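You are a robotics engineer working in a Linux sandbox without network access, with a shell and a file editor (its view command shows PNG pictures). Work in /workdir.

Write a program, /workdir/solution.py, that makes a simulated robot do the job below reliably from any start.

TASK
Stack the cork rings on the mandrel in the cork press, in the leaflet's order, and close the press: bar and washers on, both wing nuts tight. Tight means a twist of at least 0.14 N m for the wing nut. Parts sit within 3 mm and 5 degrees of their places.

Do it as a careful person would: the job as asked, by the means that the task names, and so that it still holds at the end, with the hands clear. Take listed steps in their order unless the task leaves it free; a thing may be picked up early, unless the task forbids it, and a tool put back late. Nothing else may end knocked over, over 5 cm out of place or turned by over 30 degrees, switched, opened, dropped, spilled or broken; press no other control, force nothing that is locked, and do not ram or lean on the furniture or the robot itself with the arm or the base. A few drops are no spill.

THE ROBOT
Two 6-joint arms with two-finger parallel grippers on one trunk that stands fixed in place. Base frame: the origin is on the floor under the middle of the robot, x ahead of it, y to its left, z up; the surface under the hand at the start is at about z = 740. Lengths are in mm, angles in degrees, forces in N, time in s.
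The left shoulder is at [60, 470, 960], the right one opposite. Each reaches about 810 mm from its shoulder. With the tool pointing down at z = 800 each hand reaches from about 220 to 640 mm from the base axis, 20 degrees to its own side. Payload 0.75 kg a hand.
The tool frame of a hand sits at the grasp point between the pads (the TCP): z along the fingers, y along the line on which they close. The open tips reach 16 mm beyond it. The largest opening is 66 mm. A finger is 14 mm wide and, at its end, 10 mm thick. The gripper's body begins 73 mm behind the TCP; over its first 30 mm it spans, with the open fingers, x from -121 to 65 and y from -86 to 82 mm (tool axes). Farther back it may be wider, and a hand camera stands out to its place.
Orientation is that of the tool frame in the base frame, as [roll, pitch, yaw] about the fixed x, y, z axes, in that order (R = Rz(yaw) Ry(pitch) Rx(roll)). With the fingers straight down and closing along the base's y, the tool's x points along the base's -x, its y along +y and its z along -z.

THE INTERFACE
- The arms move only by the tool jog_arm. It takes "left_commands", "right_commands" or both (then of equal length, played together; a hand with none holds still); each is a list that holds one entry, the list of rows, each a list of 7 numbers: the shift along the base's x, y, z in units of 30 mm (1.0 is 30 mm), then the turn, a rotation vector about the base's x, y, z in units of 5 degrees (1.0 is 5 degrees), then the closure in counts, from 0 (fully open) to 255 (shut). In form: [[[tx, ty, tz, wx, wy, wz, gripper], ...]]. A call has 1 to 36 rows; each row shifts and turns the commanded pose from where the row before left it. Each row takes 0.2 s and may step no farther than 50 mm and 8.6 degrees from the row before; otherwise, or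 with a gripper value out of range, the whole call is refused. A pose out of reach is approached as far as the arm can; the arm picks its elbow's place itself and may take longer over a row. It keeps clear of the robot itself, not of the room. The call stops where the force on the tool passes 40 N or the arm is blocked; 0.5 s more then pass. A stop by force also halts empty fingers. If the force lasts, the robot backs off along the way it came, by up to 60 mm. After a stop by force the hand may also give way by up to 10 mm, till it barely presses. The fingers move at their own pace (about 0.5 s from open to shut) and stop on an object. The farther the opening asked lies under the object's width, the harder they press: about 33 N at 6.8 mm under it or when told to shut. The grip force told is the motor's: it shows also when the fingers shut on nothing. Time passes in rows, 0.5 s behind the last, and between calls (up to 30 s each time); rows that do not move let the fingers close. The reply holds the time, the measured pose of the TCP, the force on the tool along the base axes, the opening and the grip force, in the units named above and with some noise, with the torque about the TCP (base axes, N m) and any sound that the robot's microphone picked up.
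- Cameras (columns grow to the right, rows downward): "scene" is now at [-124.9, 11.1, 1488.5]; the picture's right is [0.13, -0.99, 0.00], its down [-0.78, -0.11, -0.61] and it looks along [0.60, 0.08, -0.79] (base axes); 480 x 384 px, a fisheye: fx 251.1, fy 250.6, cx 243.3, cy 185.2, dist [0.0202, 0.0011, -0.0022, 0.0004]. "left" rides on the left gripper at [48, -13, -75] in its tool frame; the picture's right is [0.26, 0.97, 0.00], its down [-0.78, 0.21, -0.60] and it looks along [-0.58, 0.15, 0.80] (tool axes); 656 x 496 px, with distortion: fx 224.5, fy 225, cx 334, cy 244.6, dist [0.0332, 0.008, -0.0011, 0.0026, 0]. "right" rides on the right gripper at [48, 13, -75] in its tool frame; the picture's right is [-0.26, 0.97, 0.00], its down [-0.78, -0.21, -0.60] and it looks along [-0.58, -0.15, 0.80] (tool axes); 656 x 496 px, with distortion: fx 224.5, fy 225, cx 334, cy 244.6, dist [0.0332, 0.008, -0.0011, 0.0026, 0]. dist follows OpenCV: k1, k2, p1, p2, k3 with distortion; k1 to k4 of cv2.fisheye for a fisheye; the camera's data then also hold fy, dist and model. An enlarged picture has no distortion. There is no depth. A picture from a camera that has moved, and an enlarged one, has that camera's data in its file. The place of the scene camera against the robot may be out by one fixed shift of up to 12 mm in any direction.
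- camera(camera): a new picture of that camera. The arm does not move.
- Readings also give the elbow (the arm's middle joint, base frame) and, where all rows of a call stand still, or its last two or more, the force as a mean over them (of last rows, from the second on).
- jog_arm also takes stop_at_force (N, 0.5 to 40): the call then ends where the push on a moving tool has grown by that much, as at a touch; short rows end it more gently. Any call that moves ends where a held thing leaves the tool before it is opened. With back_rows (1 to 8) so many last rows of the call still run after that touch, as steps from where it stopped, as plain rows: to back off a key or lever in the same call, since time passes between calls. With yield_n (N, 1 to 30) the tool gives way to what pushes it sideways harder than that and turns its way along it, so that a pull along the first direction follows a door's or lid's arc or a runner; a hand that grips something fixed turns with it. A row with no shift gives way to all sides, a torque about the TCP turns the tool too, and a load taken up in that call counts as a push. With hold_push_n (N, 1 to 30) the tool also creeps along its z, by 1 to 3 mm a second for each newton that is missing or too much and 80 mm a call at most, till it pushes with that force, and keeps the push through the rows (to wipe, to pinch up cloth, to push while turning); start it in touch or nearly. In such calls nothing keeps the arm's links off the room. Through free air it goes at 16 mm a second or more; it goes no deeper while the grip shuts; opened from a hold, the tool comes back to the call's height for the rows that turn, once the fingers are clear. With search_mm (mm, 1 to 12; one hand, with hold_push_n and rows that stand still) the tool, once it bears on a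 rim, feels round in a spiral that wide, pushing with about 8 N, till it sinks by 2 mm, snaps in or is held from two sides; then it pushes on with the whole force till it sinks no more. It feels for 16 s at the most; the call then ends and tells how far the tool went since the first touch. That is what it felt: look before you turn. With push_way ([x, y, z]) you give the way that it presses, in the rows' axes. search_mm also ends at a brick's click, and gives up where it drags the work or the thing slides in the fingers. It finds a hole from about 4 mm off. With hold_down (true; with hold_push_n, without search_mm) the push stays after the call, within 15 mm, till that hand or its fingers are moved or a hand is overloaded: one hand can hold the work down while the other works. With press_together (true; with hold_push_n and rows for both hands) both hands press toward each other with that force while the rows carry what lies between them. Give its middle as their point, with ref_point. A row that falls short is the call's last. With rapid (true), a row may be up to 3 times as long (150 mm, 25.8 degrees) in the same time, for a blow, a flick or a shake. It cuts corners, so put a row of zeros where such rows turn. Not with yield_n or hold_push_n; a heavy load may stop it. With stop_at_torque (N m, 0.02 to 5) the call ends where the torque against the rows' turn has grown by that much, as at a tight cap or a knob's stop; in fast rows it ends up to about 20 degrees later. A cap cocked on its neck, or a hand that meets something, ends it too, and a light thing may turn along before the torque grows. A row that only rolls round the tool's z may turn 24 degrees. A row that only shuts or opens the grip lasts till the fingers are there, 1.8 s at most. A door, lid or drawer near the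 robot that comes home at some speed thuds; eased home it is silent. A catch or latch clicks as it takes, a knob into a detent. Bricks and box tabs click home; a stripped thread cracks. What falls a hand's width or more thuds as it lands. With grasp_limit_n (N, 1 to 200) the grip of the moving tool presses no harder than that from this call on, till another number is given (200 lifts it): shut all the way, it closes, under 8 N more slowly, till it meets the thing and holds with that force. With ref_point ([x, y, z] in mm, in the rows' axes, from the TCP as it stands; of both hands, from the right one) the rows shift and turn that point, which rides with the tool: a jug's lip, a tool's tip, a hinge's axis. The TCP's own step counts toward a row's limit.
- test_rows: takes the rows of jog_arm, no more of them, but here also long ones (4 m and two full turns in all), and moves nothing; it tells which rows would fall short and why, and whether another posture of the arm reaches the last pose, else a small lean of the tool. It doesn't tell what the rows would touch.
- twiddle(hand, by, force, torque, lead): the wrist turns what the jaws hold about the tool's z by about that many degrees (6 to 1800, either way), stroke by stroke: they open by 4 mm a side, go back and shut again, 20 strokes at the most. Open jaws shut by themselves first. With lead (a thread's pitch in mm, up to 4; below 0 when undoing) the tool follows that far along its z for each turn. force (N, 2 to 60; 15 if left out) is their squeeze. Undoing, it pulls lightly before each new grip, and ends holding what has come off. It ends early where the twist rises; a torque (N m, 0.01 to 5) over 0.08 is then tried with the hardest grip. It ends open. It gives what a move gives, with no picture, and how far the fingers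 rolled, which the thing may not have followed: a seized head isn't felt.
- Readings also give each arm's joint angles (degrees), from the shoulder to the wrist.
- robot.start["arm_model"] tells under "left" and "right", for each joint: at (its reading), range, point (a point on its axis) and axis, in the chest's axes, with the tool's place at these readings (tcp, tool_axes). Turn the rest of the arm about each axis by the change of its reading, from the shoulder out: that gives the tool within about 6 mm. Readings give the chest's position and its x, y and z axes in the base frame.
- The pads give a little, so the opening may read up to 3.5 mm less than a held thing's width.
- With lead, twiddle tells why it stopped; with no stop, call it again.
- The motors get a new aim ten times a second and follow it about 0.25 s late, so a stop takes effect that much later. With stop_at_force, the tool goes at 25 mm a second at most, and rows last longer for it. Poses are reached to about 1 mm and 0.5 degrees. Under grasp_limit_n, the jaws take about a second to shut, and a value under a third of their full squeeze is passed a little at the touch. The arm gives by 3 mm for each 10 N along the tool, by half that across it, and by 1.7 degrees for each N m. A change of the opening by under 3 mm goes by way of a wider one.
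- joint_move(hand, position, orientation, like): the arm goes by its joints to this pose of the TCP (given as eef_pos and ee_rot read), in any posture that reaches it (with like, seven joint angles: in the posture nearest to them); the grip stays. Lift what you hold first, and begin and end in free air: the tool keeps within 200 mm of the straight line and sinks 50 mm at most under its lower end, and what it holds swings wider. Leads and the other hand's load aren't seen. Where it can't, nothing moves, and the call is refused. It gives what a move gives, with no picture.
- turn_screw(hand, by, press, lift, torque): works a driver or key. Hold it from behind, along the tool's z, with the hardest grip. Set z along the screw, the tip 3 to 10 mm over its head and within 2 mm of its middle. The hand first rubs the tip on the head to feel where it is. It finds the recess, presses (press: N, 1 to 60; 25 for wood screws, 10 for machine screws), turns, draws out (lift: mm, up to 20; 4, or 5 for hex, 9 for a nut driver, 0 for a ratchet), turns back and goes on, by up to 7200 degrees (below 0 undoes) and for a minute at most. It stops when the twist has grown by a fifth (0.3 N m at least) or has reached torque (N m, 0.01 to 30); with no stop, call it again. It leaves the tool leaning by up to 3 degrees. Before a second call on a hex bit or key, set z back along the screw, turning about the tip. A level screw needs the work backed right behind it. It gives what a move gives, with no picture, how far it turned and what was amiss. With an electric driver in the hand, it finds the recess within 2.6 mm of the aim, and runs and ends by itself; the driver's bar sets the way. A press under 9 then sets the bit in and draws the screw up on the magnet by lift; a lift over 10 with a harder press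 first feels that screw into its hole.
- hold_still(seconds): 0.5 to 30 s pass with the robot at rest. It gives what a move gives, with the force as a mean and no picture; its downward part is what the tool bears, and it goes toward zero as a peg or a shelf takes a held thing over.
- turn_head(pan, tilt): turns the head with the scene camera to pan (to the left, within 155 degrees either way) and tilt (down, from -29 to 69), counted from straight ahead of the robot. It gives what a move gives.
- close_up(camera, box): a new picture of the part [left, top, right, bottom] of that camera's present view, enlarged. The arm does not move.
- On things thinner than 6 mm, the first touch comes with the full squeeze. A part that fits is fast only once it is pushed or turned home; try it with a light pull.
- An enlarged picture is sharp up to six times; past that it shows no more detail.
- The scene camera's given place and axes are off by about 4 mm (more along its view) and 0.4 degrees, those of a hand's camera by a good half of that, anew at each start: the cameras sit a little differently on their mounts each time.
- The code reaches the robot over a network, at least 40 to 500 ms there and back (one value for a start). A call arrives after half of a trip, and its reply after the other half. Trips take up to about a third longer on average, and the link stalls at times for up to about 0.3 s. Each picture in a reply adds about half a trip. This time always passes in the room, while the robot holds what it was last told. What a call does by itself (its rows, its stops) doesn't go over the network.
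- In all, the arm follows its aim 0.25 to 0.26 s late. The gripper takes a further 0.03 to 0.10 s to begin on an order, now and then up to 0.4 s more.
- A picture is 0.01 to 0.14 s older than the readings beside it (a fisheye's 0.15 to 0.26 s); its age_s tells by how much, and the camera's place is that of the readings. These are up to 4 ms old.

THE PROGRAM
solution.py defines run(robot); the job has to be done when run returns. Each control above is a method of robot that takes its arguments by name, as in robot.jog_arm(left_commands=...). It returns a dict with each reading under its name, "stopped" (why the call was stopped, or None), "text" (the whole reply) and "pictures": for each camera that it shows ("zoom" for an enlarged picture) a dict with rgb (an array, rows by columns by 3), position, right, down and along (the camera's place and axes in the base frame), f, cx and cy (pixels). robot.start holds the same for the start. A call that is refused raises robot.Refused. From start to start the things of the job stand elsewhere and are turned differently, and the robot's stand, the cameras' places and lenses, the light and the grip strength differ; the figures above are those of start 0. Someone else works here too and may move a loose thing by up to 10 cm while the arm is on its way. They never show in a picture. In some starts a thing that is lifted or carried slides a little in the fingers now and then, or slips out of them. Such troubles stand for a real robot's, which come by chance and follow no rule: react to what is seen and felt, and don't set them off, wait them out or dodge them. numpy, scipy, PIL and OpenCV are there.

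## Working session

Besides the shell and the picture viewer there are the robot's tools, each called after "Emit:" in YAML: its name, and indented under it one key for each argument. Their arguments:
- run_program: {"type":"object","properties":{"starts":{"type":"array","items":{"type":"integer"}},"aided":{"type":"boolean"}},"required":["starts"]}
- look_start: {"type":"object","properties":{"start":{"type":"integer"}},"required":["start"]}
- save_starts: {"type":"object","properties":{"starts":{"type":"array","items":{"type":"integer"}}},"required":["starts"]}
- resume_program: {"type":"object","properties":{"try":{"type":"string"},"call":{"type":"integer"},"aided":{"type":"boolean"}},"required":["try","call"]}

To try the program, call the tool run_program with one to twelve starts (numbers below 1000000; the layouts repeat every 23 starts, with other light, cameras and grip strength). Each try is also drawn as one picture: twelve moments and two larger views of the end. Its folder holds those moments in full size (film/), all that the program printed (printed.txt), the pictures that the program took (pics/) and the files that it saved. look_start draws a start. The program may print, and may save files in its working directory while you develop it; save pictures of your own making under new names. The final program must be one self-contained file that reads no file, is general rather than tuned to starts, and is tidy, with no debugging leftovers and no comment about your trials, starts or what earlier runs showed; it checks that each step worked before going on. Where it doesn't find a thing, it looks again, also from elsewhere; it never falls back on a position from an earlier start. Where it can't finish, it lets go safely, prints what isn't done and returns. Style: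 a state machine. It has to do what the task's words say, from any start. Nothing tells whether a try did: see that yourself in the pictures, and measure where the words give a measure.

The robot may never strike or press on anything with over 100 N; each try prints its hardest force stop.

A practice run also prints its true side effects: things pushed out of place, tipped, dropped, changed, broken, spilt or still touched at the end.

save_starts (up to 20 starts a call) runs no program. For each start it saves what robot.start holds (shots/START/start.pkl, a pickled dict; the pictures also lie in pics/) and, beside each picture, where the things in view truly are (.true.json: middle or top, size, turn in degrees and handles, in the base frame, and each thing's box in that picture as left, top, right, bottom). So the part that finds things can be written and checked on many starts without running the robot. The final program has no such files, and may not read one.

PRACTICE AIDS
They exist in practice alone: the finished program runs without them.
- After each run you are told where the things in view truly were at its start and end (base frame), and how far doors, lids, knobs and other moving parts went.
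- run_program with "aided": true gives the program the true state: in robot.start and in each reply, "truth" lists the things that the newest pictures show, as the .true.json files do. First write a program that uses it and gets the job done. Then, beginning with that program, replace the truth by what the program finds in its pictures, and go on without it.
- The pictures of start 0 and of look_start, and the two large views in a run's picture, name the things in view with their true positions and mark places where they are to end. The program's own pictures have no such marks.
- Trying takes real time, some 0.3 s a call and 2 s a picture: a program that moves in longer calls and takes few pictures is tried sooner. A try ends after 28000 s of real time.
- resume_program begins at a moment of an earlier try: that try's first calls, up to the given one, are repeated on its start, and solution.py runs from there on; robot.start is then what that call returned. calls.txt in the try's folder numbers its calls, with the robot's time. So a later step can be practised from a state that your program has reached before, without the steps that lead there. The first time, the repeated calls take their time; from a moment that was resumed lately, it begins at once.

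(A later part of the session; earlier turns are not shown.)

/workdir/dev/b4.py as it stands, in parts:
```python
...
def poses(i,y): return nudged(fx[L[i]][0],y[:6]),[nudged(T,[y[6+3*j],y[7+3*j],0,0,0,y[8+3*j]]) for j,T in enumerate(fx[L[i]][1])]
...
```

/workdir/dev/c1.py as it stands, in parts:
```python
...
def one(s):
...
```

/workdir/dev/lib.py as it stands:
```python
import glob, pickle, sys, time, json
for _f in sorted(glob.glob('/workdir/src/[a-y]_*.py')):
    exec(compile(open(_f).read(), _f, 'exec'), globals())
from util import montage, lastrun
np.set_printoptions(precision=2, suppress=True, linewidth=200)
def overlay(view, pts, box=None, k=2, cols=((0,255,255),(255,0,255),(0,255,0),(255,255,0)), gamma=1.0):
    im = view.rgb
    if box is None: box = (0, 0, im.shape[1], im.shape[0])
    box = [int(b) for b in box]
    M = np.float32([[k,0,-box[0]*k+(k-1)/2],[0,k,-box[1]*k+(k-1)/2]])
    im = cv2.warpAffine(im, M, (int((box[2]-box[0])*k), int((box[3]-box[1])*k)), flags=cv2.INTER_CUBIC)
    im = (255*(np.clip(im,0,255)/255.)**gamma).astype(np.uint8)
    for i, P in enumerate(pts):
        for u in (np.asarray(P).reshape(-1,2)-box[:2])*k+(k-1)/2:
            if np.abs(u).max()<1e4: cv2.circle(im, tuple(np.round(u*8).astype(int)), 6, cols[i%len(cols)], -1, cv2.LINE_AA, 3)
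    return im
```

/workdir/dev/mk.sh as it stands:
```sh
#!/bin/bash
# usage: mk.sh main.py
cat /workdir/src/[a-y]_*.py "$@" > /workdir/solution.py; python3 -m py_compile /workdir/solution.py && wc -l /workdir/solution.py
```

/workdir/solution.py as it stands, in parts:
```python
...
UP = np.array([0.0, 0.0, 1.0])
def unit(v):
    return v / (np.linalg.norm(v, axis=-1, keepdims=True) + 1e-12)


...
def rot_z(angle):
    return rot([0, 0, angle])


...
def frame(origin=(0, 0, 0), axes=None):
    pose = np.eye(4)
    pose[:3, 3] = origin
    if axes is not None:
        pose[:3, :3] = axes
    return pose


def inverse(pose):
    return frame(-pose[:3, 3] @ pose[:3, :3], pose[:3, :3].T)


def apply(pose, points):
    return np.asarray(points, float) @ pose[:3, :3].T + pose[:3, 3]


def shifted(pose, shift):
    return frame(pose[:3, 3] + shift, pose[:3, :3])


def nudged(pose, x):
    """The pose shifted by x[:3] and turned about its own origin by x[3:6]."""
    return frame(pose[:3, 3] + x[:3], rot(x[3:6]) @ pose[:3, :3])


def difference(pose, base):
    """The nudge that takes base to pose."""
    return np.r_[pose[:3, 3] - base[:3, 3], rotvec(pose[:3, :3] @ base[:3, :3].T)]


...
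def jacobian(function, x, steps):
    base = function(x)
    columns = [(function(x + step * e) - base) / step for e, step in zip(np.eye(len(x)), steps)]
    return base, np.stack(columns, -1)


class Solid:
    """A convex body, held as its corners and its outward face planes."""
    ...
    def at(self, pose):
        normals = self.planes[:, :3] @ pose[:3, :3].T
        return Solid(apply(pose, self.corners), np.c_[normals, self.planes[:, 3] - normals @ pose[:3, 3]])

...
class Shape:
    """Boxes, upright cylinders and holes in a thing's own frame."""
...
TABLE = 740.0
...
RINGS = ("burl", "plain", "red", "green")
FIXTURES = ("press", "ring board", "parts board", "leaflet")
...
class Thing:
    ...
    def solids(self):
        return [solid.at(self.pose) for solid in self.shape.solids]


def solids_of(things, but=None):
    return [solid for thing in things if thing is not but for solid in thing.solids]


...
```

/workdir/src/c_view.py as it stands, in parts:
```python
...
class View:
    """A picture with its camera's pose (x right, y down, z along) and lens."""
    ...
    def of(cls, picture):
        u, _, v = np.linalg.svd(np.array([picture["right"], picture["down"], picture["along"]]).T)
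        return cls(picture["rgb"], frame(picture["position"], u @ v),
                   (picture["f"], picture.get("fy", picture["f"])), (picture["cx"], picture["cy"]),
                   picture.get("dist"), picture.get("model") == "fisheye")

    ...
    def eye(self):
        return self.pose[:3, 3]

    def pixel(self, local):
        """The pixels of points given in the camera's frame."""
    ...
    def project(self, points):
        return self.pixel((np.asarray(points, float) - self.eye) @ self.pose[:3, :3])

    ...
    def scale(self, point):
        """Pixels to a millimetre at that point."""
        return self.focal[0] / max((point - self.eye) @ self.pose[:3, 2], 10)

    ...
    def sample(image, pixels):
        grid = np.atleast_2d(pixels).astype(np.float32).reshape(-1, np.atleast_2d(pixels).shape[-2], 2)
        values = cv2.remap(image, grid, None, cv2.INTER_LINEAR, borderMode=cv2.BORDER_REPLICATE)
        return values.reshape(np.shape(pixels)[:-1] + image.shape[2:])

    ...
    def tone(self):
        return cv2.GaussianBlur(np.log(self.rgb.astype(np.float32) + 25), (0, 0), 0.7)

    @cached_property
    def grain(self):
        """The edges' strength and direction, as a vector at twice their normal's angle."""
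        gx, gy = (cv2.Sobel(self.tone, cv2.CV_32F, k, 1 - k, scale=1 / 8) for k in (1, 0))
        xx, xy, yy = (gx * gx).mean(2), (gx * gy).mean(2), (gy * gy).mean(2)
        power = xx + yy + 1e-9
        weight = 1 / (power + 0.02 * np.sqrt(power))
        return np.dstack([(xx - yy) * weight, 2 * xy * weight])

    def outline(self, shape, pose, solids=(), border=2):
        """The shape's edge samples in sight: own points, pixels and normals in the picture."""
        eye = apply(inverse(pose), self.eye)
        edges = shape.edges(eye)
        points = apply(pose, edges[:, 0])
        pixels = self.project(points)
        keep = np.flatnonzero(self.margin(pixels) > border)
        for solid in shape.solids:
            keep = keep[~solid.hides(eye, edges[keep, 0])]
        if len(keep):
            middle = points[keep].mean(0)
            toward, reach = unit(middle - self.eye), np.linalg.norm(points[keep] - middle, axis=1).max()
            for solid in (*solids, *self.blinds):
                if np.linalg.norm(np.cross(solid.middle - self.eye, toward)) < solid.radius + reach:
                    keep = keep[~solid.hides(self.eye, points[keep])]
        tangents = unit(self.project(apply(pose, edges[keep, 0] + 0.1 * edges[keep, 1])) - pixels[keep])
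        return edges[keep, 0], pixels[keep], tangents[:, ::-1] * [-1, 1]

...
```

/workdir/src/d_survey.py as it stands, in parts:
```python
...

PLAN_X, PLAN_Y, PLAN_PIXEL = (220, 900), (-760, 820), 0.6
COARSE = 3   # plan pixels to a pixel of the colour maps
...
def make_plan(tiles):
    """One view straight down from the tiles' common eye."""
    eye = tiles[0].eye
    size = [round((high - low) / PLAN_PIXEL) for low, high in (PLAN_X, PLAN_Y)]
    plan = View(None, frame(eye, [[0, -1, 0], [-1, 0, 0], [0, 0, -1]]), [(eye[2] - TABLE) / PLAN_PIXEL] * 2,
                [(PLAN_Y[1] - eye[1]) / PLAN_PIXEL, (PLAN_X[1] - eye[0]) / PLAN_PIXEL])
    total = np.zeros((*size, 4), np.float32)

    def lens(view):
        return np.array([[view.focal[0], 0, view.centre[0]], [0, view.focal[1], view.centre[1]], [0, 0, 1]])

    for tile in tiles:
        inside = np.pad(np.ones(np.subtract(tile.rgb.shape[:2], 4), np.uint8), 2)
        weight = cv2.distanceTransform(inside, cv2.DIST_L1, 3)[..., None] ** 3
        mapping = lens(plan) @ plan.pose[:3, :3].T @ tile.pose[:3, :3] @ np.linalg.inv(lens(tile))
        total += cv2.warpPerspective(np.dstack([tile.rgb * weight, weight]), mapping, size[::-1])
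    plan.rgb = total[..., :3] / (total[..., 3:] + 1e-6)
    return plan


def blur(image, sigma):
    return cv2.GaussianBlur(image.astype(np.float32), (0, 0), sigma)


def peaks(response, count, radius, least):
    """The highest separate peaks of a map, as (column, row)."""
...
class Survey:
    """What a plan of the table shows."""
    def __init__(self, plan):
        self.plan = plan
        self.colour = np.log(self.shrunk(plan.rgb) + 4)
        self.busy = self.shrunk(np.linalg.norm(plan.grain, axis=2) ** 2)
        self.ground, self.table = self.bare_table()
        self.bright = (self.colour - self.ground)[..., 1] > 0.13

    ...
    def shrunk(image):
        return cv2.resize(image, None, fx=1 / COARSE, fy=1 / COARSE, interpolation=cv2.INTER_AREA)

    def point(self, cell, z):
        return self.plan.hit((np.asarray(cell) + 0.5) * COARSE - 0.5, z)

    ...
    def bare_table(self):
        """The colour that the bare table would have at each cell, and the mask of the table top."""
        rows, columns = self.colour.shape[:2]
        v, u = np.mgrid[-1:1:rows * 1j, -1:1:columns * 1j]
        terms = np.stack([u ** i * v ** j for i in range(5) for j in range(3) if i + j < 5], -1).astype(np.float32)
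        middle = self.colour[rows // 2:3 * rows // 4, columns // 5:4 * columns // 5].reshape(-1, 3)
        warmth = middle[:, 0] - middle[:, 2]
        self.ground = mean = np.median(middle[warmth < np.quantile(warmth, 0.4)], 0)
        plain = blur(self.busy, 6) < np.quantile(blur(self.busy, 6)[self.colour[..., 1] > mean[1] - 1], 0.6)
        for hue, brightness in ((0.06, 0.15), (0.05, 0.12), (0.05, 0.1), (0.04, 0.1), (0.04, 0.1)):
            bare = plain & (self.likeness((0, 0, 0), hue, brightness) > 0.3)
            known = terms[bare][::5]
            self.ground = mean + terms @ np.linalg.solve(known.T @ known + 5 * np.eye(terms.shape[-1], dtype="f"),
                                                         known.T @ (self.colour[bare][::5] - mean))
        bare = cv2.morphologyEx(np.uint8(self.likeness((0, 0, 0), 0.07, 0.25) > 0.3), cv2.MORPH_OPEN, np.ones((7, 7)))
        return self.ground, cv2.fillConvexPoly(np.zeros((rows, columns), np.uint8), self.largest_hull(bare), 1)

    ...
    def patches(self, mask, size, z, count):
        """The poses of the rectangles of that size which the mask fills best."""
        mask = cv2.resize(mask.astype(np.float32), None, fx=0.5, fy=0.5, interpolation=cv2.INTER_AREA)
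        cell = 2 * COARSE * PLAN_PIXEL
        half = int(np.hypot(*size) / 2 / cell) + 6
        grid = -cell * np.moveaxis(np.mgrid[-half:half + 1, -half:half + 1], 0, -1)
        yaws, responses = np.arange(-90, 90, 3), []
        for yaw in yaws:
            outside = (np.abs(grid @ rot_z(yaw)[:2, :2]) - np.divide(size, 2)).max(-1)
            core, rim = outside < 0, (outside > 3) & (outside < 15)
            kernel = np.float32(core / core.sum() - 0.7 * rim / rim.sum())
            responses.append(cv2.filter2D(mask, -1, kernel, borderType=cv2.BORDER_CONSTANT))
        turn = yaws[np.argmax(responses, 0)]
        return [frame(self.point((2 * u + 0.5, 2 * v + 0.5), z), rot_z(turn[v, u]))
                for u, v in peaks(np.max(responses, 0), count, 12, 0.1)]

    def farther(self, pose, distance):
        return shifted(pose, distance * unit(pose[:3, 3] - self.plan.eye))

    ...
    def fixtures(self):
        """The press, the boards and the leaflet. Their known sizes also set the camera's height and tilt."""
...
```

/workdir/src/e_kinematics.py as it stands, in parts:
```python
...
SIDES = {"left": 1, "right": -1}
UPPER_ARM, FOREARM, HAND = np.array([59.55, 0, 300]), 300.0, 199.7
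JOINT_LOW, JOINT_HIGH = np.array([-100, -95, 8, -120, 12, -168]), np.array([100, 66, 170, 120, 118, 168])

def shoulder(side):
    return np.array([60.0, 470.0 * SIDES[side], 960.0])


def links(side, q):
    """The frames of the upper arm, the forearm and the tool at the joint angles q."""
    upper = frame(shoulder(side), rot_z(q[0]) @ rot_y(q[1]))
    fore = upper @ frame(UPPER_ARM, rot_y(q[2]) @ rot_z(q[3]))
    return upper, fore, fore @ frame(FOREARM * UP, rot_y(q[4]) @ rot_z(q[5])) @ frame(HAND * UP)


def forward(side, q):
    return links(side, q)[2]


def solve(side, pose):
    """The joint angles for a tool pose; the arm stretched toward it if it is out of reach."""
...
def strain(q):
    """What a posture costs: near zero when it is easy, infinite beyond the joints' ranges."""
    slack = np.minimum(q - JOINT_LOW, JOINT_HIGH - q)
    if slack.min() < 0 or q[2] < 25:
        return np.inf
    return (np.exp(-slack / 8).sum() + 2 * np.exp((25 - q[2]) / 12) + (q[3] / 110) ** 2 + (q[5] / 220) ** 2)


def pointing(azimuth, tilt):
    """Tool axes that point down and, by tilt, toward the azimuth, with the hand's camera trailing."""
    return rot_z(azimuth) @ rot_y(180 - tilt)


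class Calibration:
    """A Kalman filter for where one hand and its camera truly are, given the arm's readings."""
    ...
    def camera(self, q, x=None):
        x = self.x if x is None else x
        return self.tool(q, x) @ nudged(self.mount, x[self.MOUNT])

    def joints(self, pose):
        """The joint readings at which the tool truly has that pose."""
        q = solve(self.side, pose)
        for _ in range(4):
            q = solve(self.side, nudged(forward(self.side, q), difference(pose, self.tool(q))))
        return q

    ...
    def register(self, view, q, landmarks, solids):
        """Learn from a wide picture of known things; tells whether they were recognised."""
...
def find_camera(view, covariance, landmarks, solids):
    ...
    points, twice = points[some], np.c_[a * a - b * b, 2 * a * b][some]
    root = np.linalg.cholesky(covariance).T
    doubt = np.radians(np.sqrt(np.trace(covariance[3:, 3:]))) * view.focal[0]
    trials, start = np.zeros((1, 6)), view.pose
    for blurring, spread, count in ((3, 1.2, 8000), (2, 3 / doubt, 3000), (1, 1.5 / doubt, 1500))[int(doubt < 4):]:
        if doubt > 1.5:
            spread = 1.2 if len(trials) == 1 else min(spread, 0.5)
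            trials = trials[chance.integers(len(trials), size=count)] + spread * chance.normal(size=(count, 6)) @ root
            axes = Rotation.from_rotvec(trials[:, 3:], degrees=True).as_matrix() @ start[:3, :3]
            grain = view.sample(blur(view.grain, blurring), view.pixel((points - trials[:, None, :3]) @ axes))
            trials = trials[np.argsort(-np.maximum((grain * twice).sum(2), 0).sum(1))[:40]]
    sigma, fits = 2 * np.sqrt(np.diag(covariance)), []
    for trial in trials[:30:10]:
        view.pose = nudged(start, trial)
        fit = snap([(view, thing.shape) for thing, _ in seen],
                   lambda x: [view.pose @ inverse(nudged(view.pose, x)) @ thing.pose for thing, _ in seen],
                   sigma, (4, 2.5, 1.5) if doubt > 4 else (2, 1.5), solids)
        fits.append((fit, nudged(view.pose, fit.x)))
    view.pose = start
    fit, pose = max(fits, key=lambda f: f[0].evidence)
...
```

```bash
cd /workdir
cd src && python3 - <<'E'
s=open('e_kinematics.py').read()
s=s.replace("np.array([-100, -95, 8, -120, 12, -168]), np.array([100, 66, 170, 120, 118, 168])","np.array([-100, -95, 26, -160, 15, -165]), np.array([100, 66, 170, 160, 118, 165])")
s=s.replace('''    if slack.min() < 0 or q[2] < 25:
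        return np.inf
    return (np.exp(-slack / 8).sum() + 2 * np.exp((25 - q[2]) / 12) + (q[3] / 110) ** 2 + (q[5] / 220) ** 2)
''','''    if slack.min() < 0:
        return np.inf
    return np.exp(-slack / 8).sum() + 2 * np.exp(-slack[2] / 12) + (q[3] / 150) ** 2 + (q[5] / 220) ** 2
''')
open('e_kinematics.py','w').write(s)
s=open('c_view.py').read()
s=s.replace('''        return cv2.GaussianBlur(np.log(self.rgb.astype(np.float32) + 25), (0, 0), 0.7)
''','''        tone = cv2.LUT(self.rgb, np.log(np.arange(256, dtype=np.float32) + 25))
        return cv2.GaussianBlur(tone, (0, 0), 0.7, dst=tone)
''')
a=s.index("        gx, gy = (cv2.Sobel"); b=s.index("    def outline")
s=s[:a]+'''        grain = np.zeros((*self.rgb.shape[:2], 2), np.float32)
        for top in range(0, len(grain), 128):
            start = max(top - 1, 0)
            gx, gy = (cv2.Sobel(self.tone[start:top + 129], cv2.CV_32F, k, 1 - k, scale=1 / 8)[top - start:][:128]
                      for k in (1, 0))
            xx, xy, yy = (np.einsum("ijk,ijk->ij", a, b) / 3 for a, b in ((gx, gx), (gx, gy), (gy, gy)))
            grain[top:top + 128] = np.dstack([xx - yy, 2 * xy]) / (xx + yy + 0.02 * np.sqrt(xx + yy) + 1e-9)[..., None]
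        return grain

'''+s[b:]
s=s.replace('return cls(picture["rgb"], frame','return cls(np.ascontiguousarray(picture["rgb"], np.uint8), frame')
open('c_view.py','w').write(s)
s=open('d_survey.py').read()
a=s.index("    total = np.zeros((*size, 4)"); b=s.index("def blur")
s=s[:a]+'''    plan.rgb = np.zeros((*size, 3), np.uint8)

    def lens(view):
        return np.array([[view.focal[0], 0, view.centre[0]], [0, view.focal[1], view.centre[1]], [0, 0, 1]])

    for top in range(0, size[0], 200):
        strip = plan.rgb[top:top + 200]
        total = np.zeros((*strip.shape[:2], 4), np.float32)
        for tile in tiles:
            inside = np.pad(np.ones(np.subtract(tile.rgb.shape[:2], 4), np.uint8), 2)
            weight = cv2.distanceTransform(inside, cv2.DIST_L1, 3)[..., None] ** 3
            mapping = lens(plan) @ plan.pose[:3, :3].T @ tile.pose[:3, :3] @ np.linalg.inv(lens(tile))
            mapping[1] -= top * mapping[2]
            total += cv2.warpPerspective(np.dstack([tile.rgb * weight, weight]), mapping, strip.shape[1::-1])
        strip[:] = total[..., :3] / (total[..., 3:] + 1e-6) + 0.5
    return plan


'''+s[b:]
s=s.replace("np.log(self.shrunk(plan.rgb) + 4)","np.log(self.shrunk(plan.rgb) + np.float32(4))").replace("self.shrunk(np.linalg.norm(plan.grain, axis=2) ** 2)",'self.shrunk(np.einsum("ijk,ijk->ij", plan.grain, plan.grain))')
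s=s.replace("v, u = np.mgrid[-1:1:rows * 1j, -1:1:columns * 1j]","v, u = np.float32(np.mgrid[-1:1:rows * 1j, -1:1:columns * 1j])").replace(" if i + j < 5], -1).astype(np.float32)"," if i + j < 5], -1)")
a=s.index("        yaws, responses = "); b=s.index("    def farther")
s=s[:a]+'''        best, turn = np.zeros_like(mask), np.zeros_like(mask)
        for yaw in range(-90, 90, 3):
            outside = (np.abs(grid @ rot_z(yaw)[:2, :2]) - np.divide(size, 2)).max(-1)
            core, rim = outside < 0, (outside > 3) & (outside < 15)
            kernel = np.float32(core / core.sum() - 0.7 * rim / rim.sum())
            response = cv2.filter2D(mask, -1, kernel, borderType=cv2.BORDER_CONSTANT)
            turn[response > best], best = yaw, np.maximum(best, response)
        return [frame(self.point((2 * u + 0.5, 2 * v + 0.5), z), rot_z(turn[v, u]))
                for u, v in peaks(best, count, 12, 0.1)]

'''+s[b:]
s=s.replace("PLAN_X, PLAN_Y, PLAN_PIXEL = (220, 900), (-760, 820), 0.6","PLAN_X, PLAN_Y, PLAN_PIXEL = (215, 890), (-735, 825), 0.625")
open('d_survey.py','w').write(s)
s=open('e_kinematics.py').read()
s=s.replace('''            axes = Rotation.from_rotvec(trials[:, 3:], degrees=True).as_matrix() @ start[:3, :3]
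            grain = view.sample(blur(view.grain, blurring), view.pixel((points - trials[:, None, :3]) @ axes))
            trials = trials[np.argsort(-np.maximum((grain * twice).sum(2), 0).sum(1))[:40]]
''','''            grain, scores = blur(view.grain, blurring), []
            for lot in np.split(trials, count // 250):
                axes = Rotation.from_rotvec(lot[:, 3:], degrees=True).as_matrix() @ start[:3, :3]
                met = view.sample(grain, view.pixel((points - lot[:, None, :3]) @ axes))
                scores.extend(np.maximum((met * twice).sum(2), 0).sum(1))
            trials = trials[np.argsort(scores)[:-41:-1]]
''')
open('e_kinematics.py','w').write(s)
E
cat > f_arm.py <<'E'
# ---------------------------------------------------------------------------------------------
# One arm: its body, its motions and its camera.
# ---------------------------------------------------------------------------------------------

WIDEST, TIP = 66.0, 16.0


def block(xs, ys, zs):
    return Shape(1).box(xs, ys, zs, drawn=False).solids[0]


def finger_shape(side):
    """A finger in the tool's axes, with the inner edge of its tip at y = 0."""
    sections = [(TIP, -5, 5, 0, 1.5), (0, -10.6, 9.5, 1, 7), (-35, -23, 19.5, 3.5, 22), (-55, -30, 25, 5, 26)]
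    rings = [np.array([(x0, side * y0, z), (x1, side * y0, z), (x1, side * y1, z), (x0, side * y1, z)], float)
             for z, x0, x1, y0, y1 in sections]
    shape = Shape(1.0)
    shape.solids.append(Solid(np.concatenate([*rings, rings[-1] - 18 * UP])))
    return shape


FINGERS = {side: finger_shape(side) for side in (-1, 1)}
HAND_BODY = [block((-35, 30), (-84, 84), (-105, -73)), block((28, 65), (-30, 30), (-100, -73)),
             block((-121, -35), (-32, 32), (-160, -97)), block((-40, 35), (-45, 45), (-225, -105))]
FOREARM_BODY = block((-30, 30), (-35, 35), (0, FOREARM))


def fingers(tool, opening):
    return [shape.solids[0].at(tool @ frame([0, side * opening / 2, 0])) for side, shape in FINGERS.items()]


class Obstacles:
    """Solids standing on the table, to be kept clear of."""

    def __init__(self, solids):
        self.solids = list(solids)
        self.low, self.high = (np.array([getattr(s, end) for s in self.solids]).reshape(-1, 3)
                               for end in ("low", "high"))

    def gap(self, solid, enough):
        """The solid's distance from the nearest of them and from the table, up to enough."""
        near = np.flatnonzero((np.maximum(self.low - solid.high, solid.low - self.high) < enough).all(1))
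        return min(enough, solid.low[2] - TABLE, *(solid.gap(self.solids[k]) for k in near))

    def room(self, side, tool, opening, enough=20):
        """The free room round the fingers, and round the rest of the hand and the forearm."""
        forearm = FOREARM_BODY.at(links(side, solve(side, tool))[1])
        return (min(self.gap(solid, enough) for solid in fingers(tool, opening)),
                min(self.gap(solid, enough) for solid in (forearm, *(s.at(tool) for s in HAND_BODY))))


class Arm:
    """Moves one hand to true poses. The joints stick, so their slack is tracked and taken up."""

    SLACK = np.array([0.13, 0.75, 0.45, 0.12, 0.17, 0.17])

    def __init__(self, robot, side):
        self.robot, self.side = robot, side
        self.read(robot.start)
        self.lens = View.of(robot.start["pictures"][side])
        self.calibration = Calibration(side, inverse(forward(side, self.q)) @ self.lens.pose)
        self.slack, self.closure = np.zeros(6), 0
        self.load = None   # the thing in the fingers, in the tool's frame

    def read(self, reply):
        self.q = np.array(reply[f"{self.side}_joint angles"], float)[[0, 1, 3, 4, 5, 6]]
        self.q[[0, 3, 5]] *= -SIDES[self.side]
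        self.opening, self.squeeze = reply[f"{self.side}_opening"], reply[f"{self.side}_finger_force"]
        self.force, self.torque = (np.array(reply[f"{self.side}_{key}"]) for key in ("wrist_force", "ft_torque"))
        self.stopped = reply.get("stopped")

    @property
    def pose(self):
        return self.calibration.tool(self.q)

    @property
    def held(self):
        """The thing in the fingers, in the base frame."""
        return Thing(self.load.kind, self.pose @ self.load.pose)

    def jog(self, steps, **options):
        """Play steps (shift in mm, turn in degrees) of the commanded pose; tells whether all were played."""
        rows = [[*map(float, np.divide(step, [30, 30, 30, 5, 5, 5])), self.closure] for step in steps]
        for lot in np.array_split(np.arange(len(rows)), -(-len(rows) // 36)):
            self.read(self.robot.jog_arm(**{f"{self.side}_commands": [[rows[k] for k in lot]]}, **options))
            if self.stopped:
                self.slack = np.zeros(6)
                return False
        return True

    def follow(self, postures, rest=2, **options):
        """Go through these postures, one to a row, each joint's command leading it by its slack."""
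        start, lead, steps = self.q, self.slack, []
        aim = forward(self.side, start + lead)
        for before, posture in zip([start, *postures], postures):
            lead = np.clip(lead + 25 * (posture - before), -self.SLACK, self.SLACK)
            step, aim = difference(forward(self.side, posture + lead), aim), forward(self.side, posture + lead)
            parts = int(max(np.linalg.norm(step[:3]) / 48, np.linalg.norm(step[3:]) / 8.4)) + 1
            steps += [step / parts] * parts
        done = self.jog(steps + [np.zeros(6)] * rest, **options)
        if done:
            behind = lead + postures[-1] - self.q
            moved = np.abs(self.q - start) > 0.25
            self.slack = np.where(moved, lead, np.clip(behind, -self.SLACK, self.SLACK))
        return done

    @staticmethod
    def eased(count):
        share = np.arange(1, count + 1) / count
        return 0.3 * share + 0.7 * share * share * (3 - 2 * share)

    def swing_to(self, q, pace=30):
        """Go straight in joint space, by about pace mm a row."""
        way = difference(forward(self.side, q), forward(self.side, self.q))
        length = max(np.linalg.norm(way[:3]), 5 * np.linalg.norm(way[3:]), 3 * np.abs(q - self.q).max())
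        return self.follow([self.q + share * (q - self.q) for share in self.eased(int(length / pace) + 2)])

    def glide(self, pose, pace=8, **options):
        """Go straight to a true tool pose, by about pace mm a row."""
        start, goal = forward(self.side, self.q), forward(self.side, self.calibration.joints(pose))
        way = difference(goal, start)
        count = int(max(np.linalg.norm(way[:3]), 3 * np.linalg.norm(way[3:])) / pace) + 1
        shares = np.arange(1, count + 1) / count if options else self.eased(count)
        return self.follow([solve(self.side, nudged(start, share * way)) for share in shares], **options)

    def trim(self, shift, point, rows=1, rise=1.0, **options):
        """Shift a point of the hand a little with the joints that stick least; the hand may lean for it."""
        def travel(q):
            return difference(forward(self.side, q) @ frame(point), forward(self.side, self.q) @ frame(point))

        weights = np.array([10, 10, 10 * rise, 1, 1, 1])[:, None]
        free = [0, 1, 3, 4, 5] if rise else [0, 3, 4, 5]
        slope = jacobian(travel, self.q, np.full(6, 0.01))[1][:, free] * weights
        change = np.zeros(6)
        change[free] = np.linalg.solve(slope.T @ slope + 0.3 * np.eye(len(free)),
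                                       slope.T @ (np.r_[shift, 0, 0, 0] * weights[:, 0]))
        return self.follow([self.q + change * (k + 1) / rows for k in range(rows)], **options)

    def settle(self, pose, point=(0, 0, 0), level=0.5, height=1.0, tries=8):
        """Bring the hand to a true pose, with that point of it to within level and height mm."""
        for _ in range(tries):
            miss = difference(pose @ frame(point), self.pose @ frame(point))
            if np.linalg.norm(miss[:3]) > 4 or np.linalg.norm(miss[3:]) > 1.6:
                done = self.glide(pose, 5)
            elif np.hypot(*miss[:2]) > level or abs(miss[2]) > height:
                done = self.trim(miss[:3], point, rise=float(abs(miss[2]) > 0.6 * height))
            else:
                return True
            if not done:
                return False
        return np.linalg.norm(miss[:3]) < 2 * (level + height)

    def grip(self, opening, **options):
        """Set the fingers' opening; 0 shuts them on whatever is between them."""
        self.closure = int(round(255 * np.clip(1 - opening / WIDEST, 0, 1)))
        return self.jog([np.zeros(6)] * 4, **options)

    def clear_way(self, postures, obstacles, margin):
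        """Whether the hand and its load keep clear on straight joint moves through these postures."""
        for a, b in zip(postures, postures[1:]):
            length = 8 * np.abs(b - a)[:3].max() + 3 * np.abs(b - a)[3:].max()
            for share in np.linspace(0, 1, int(length / 15) + 2):
                q = a + share * (b - a)
                tool = self.calibration.tool(q)
                away = min(np.linalg.norm(difference(tool, self.calibration.tool(end))[:3])
                           for end in (postures[0], postures[-1]))
                need = min(margin, 0.25 * away - 2)
                load = Thing(self.load.kind, tool @ self.load.pose).solids if self.load else []
                if min(*obstacles.room(self.side, tool, self.opening, margin),
                       *(obstacles.gap(solid, margin) for solid in load)) < need:
                    return False
        return True

    def raised(self, q, z, drawn_in=0):
        """A posture like q with the tool at least at the height z, drawn in as far as that takes."""
        tool = forward(self.side, q)
        inward = unit((shoulder(self.side) - tool[:3, 3]) * [1, 1, 0])
        for back in range(drawn_in, 300, 20):
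            above = solve(self.side, shifted(tool, max(z - tool[2, 3], 0) * UP + back * inward))
            if above[2] > JOINT_LOW[2] + 5:
                break
        if np.abs(above - q)[[3, 5]].max() > 60:
            above[[3, 5]] = q[[3, 5]]
        return np.clip(above, JOINT_LOW, JOINT_HIGH)

    def route(self, goal, obstacles):
        """The shortest of a few ways up, over and down to the goal posture that keeps clear."""
        def lifts(q):
            return [[]] + [[self.raised(q, z, back)] for z in (830, 900, 990, 1060, 1130) for back in (0, 100)]

        def length(way):
            return sum(np.linalg.norm((b - a) * [1, 1, 1, 0.4, 0.4, 0.3]) + 5 for a, b in zip(way, way[1:]))

        ways = sorted(([self.q, *up, *down, goal] for up in lifts(self.q) for down in lifts(goal)), key=length)
        for margin in (25, 10):
            for way in ways:
                if self.clear_way(way, obstacles, margin):
                    return way[1:]
        return None

    def travel(self, pose, obstacles):
        """Go to a true tool pose through free air; tells whether the hand got there."""
        way = self.route(self.calibration.joints(pose), obstacles)
        if way is None or not all(self.swing_to(q, 22 if self.load else 30) for q in way):
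            return False
        return np.linalg.norm(difference(pose, self.pose)[:3]) < 4 or self.glide(pose)

    def look(self, points=None, border=0):
        """A picture from the hand: wide, or enlarged to hold these points and border mm round them."""
        self.lens.pose = self.calibration.camera(self.q)
        if points is None:
            view = View.of(self.robot.camera(camera=self.side)["pictures"][self.side])
        else:
            pixels, size = self.lens.project(points), np.array(self.lens.rgb.shape[1::-1])
            extent = np.ptp(pixels, axis=0) + 2 * border * self.lens.scale(np.mean(points, 0))
            half = size / 2 * np.clip((extent / size).max(), 1 / 5, 0.8)
            middle = np.clip((pixels.min(0) + pixels.max(0)) / 2, half, size - half)
            box = [int(round(value)) for value in (*(middle - half), *(middle + half))]
            view = View.of(self.robot.close_up(camera=self.side, box=box)["pictures"]["zoom"])
        nominal = forward(self.side, self.q) @ self.calibration.mount
        view.pose = self.lens.pose @ frame(axes=np.eye(3) if points is None else nominal[:3, :3].T @ view.pose[:3, :3])
        view.blinds = fingers(self.pose, self.opening) + (self.held.solids if self.load and points is None else [])
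        return view


E
cd ../dev; cat > x2.py <<'E'
import pickle, os, time, resource
WANT=['mandrel','bar']+['burl']*3+['plain']*6+['red']*2+['green']+['washer']*2+['nut']*2
def park_pose(h): return frame([230,440*SIDES[h],1090],pointing(0,0))
def run(robot):
    t0=time.time(); arms={h:Arm(robot,h) for h in SIDES}; robot.turn_head(pan=0,tilt=48)
    for h,a in arms.items(): a.swing_to(solve(h,park_pose(h)))
    r=robot.camera(camera='scene'); pics=[]
    for v in (105,182):
        for u in range(36,345,77): pics.append(robot.close_up(camera='scene',box=[u,v,u+84,v+84])['pictures']['zoom'])
    S=Survey(make_plan([View.of(p) for p in pics])); W=S.fixtures(); W+=S.parts(W,WANT[:-4]); del S
    u=View.of(r['pictures']['scene']).project(apply(W[3].pose,[80,0,130])).astype(int)
    leaf=robot.close_up(camera='scene',box=[int(u[0]-60),int(u[1]-45),int(u[0]+60),int(u[1]+45)])['pictures']['zoom']
    pickle.dump(dict(tiles=pics,truth=r.get('truth'),scene=r['pictures']['scene'],leaf=leaf),open('survey.pkl','wb'))
    marks=[w for w in W if w.kind in FIXTURES[:3] or w.kind in RINGS and w.tilt<4]; sol=solids_of(W); O=Obstacles(sol); P=W[0].place; log=[]; txt=''
    for h,a in arms.items():
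        s=SIDES[h]
        for dx,dy,z,az,tilt,roll in ((-170,170,1030,0,0,0),(-120,230,1010,-55,20,10),(-190,60,1010,25,15,-25),(-170,200,930,-25,28,0)):
            p=np.array([max(P[0]+dx,280),np.clip(s*(P[1]+s*dy),0,450)*s,z]); T=frame(p,pointing(s*az,tilt)@rot_z(s*roll))
            ok=a.travel(T,O); v=a.look(); before=a.pose; ok2=a.calibration.register(v,a.q,marks,sol); txt+=' %d%d:%.1f/%.1f'%(ok,ok2,*np.linalg.norm(difference(a.pose,before).reshape(2,3),axis=1))
        T=frame([300,300*s,900],pointing(0,0)); a.travel(T,O)
        for o in (66,40,24,8):
            a.grip(o); v=a.look(apply(a.pose,[[0,-o/2,0],[0,o/2,0]]),22); log.append((h,o,a.opening,v.rgb,inverse(a.lens.pose)@v.pose,v.focal,v.centre,a.calibration.mount,a.calibration.x.copy()))
        a.grip(66)
        if h=='left':
            T=frame([P[0]-60,max(P[1]+60,50),975],pointing(-20,35)); a.travel(T,O); st=[]
            rng=np.random.default_rng(0)
            for k in range(6):
                G=shifted(T,rng.uniform(-8,8,3)); n=[0]; j=a.jog
                def cj(*x,**kw): n[0]+=1; return j(*x,**kw)
                a.jog=cj; a.settle(G,level=.4); del a.jog; e=difference(G,a.pose); G=shifted(a.pose,[0,0,-6]); a.trim([0,0,-6],(0,0,0),4); st.append('%d:%.1f,%.1f>%s'%(n[0],np.hypot(*e[:2]),e[2],np.round(difference(G,a.pose)[:3],1)))
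            txt+='\n'+' '.join(st)+'\n'
        a.travel(park_pose(h),O)
    pickle.dump(log,open('fingers.pkl','wb'))
    open('log.txt','w').write(txt+f'\nmem {resource.getrusage(0).ru_maxrss//1024} cpu {time.process_time():.0f} wall {time.time()-t0:.0f}\n')
E
./mk.sh x2.py; export OMP_NUM_THREADS=1 OPENBLAS_NUM_THREADS=1; /usr/bin/time -v python3 -c "
from c1 import *
print(one(4))" 2>&1 | egrep "^4|Maximum res|Elapsed|Error" || python3 -c "
from c1 import *
import resource
print(resource.getrusage(0).ru_maxrss//1024); print(one(4)); print(resource.getrusage(0).ru_maxrss//1024)"
```

```text
1232 /workdir/solution.py
80
4: 7/16s dz-6.2 fix [0.82 0.69 0.77 1.  ] off [ 2.2 -4.8  0.5] n=18 b0.69 p0.67 r0.81 g0.79 w0.76 n0.72 b0.85 m0.90
223
```

```bash
cd /workdir; ls; ls src dev runs; wc -l src/*.py
```

```text
__pycache__
dev
pics
runs
shots
solution.py
src
start0
dev:
a1.py
a2.py
a3.py
a4.py
a5.py
a6.py
a7.py
a8.py
a9.py
b1.py
b2.py
b3.py
b4.py
b5.py
base0.py
c1.py
c2.py
c3.py
d1.py
d2.py
d3.py
e1.py
e2.py
e3.py
fix.pkl
lib.py
mk.sh
pnp.pkl
pnp0.py
pnp1.py
util.py
view0.py
x1.py
x2.py

runs:
002_start1
004_start0
005_start0
005_start1
005_start10
005_start11
005_start2
005_start3
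005_start4
005_start5
005_start6
005_start7
005_start8
005_start9
006_start0
007_start1
007_start18
007_start4
008_start1
009_start4
010_start11
010_start4
010_start9

src:
a_geometry.py
b_shapes.py
c_view.py
d_survey.py
e_kinematics.py
f_arm.py
  125 src/a_geometry.py
  158 src/b_shapes.py
  198 src/c_view.py
  328 src/d_survey.py
  164 src/e_kinematics.py
  225 src/f_arm.py
 1198 total
```

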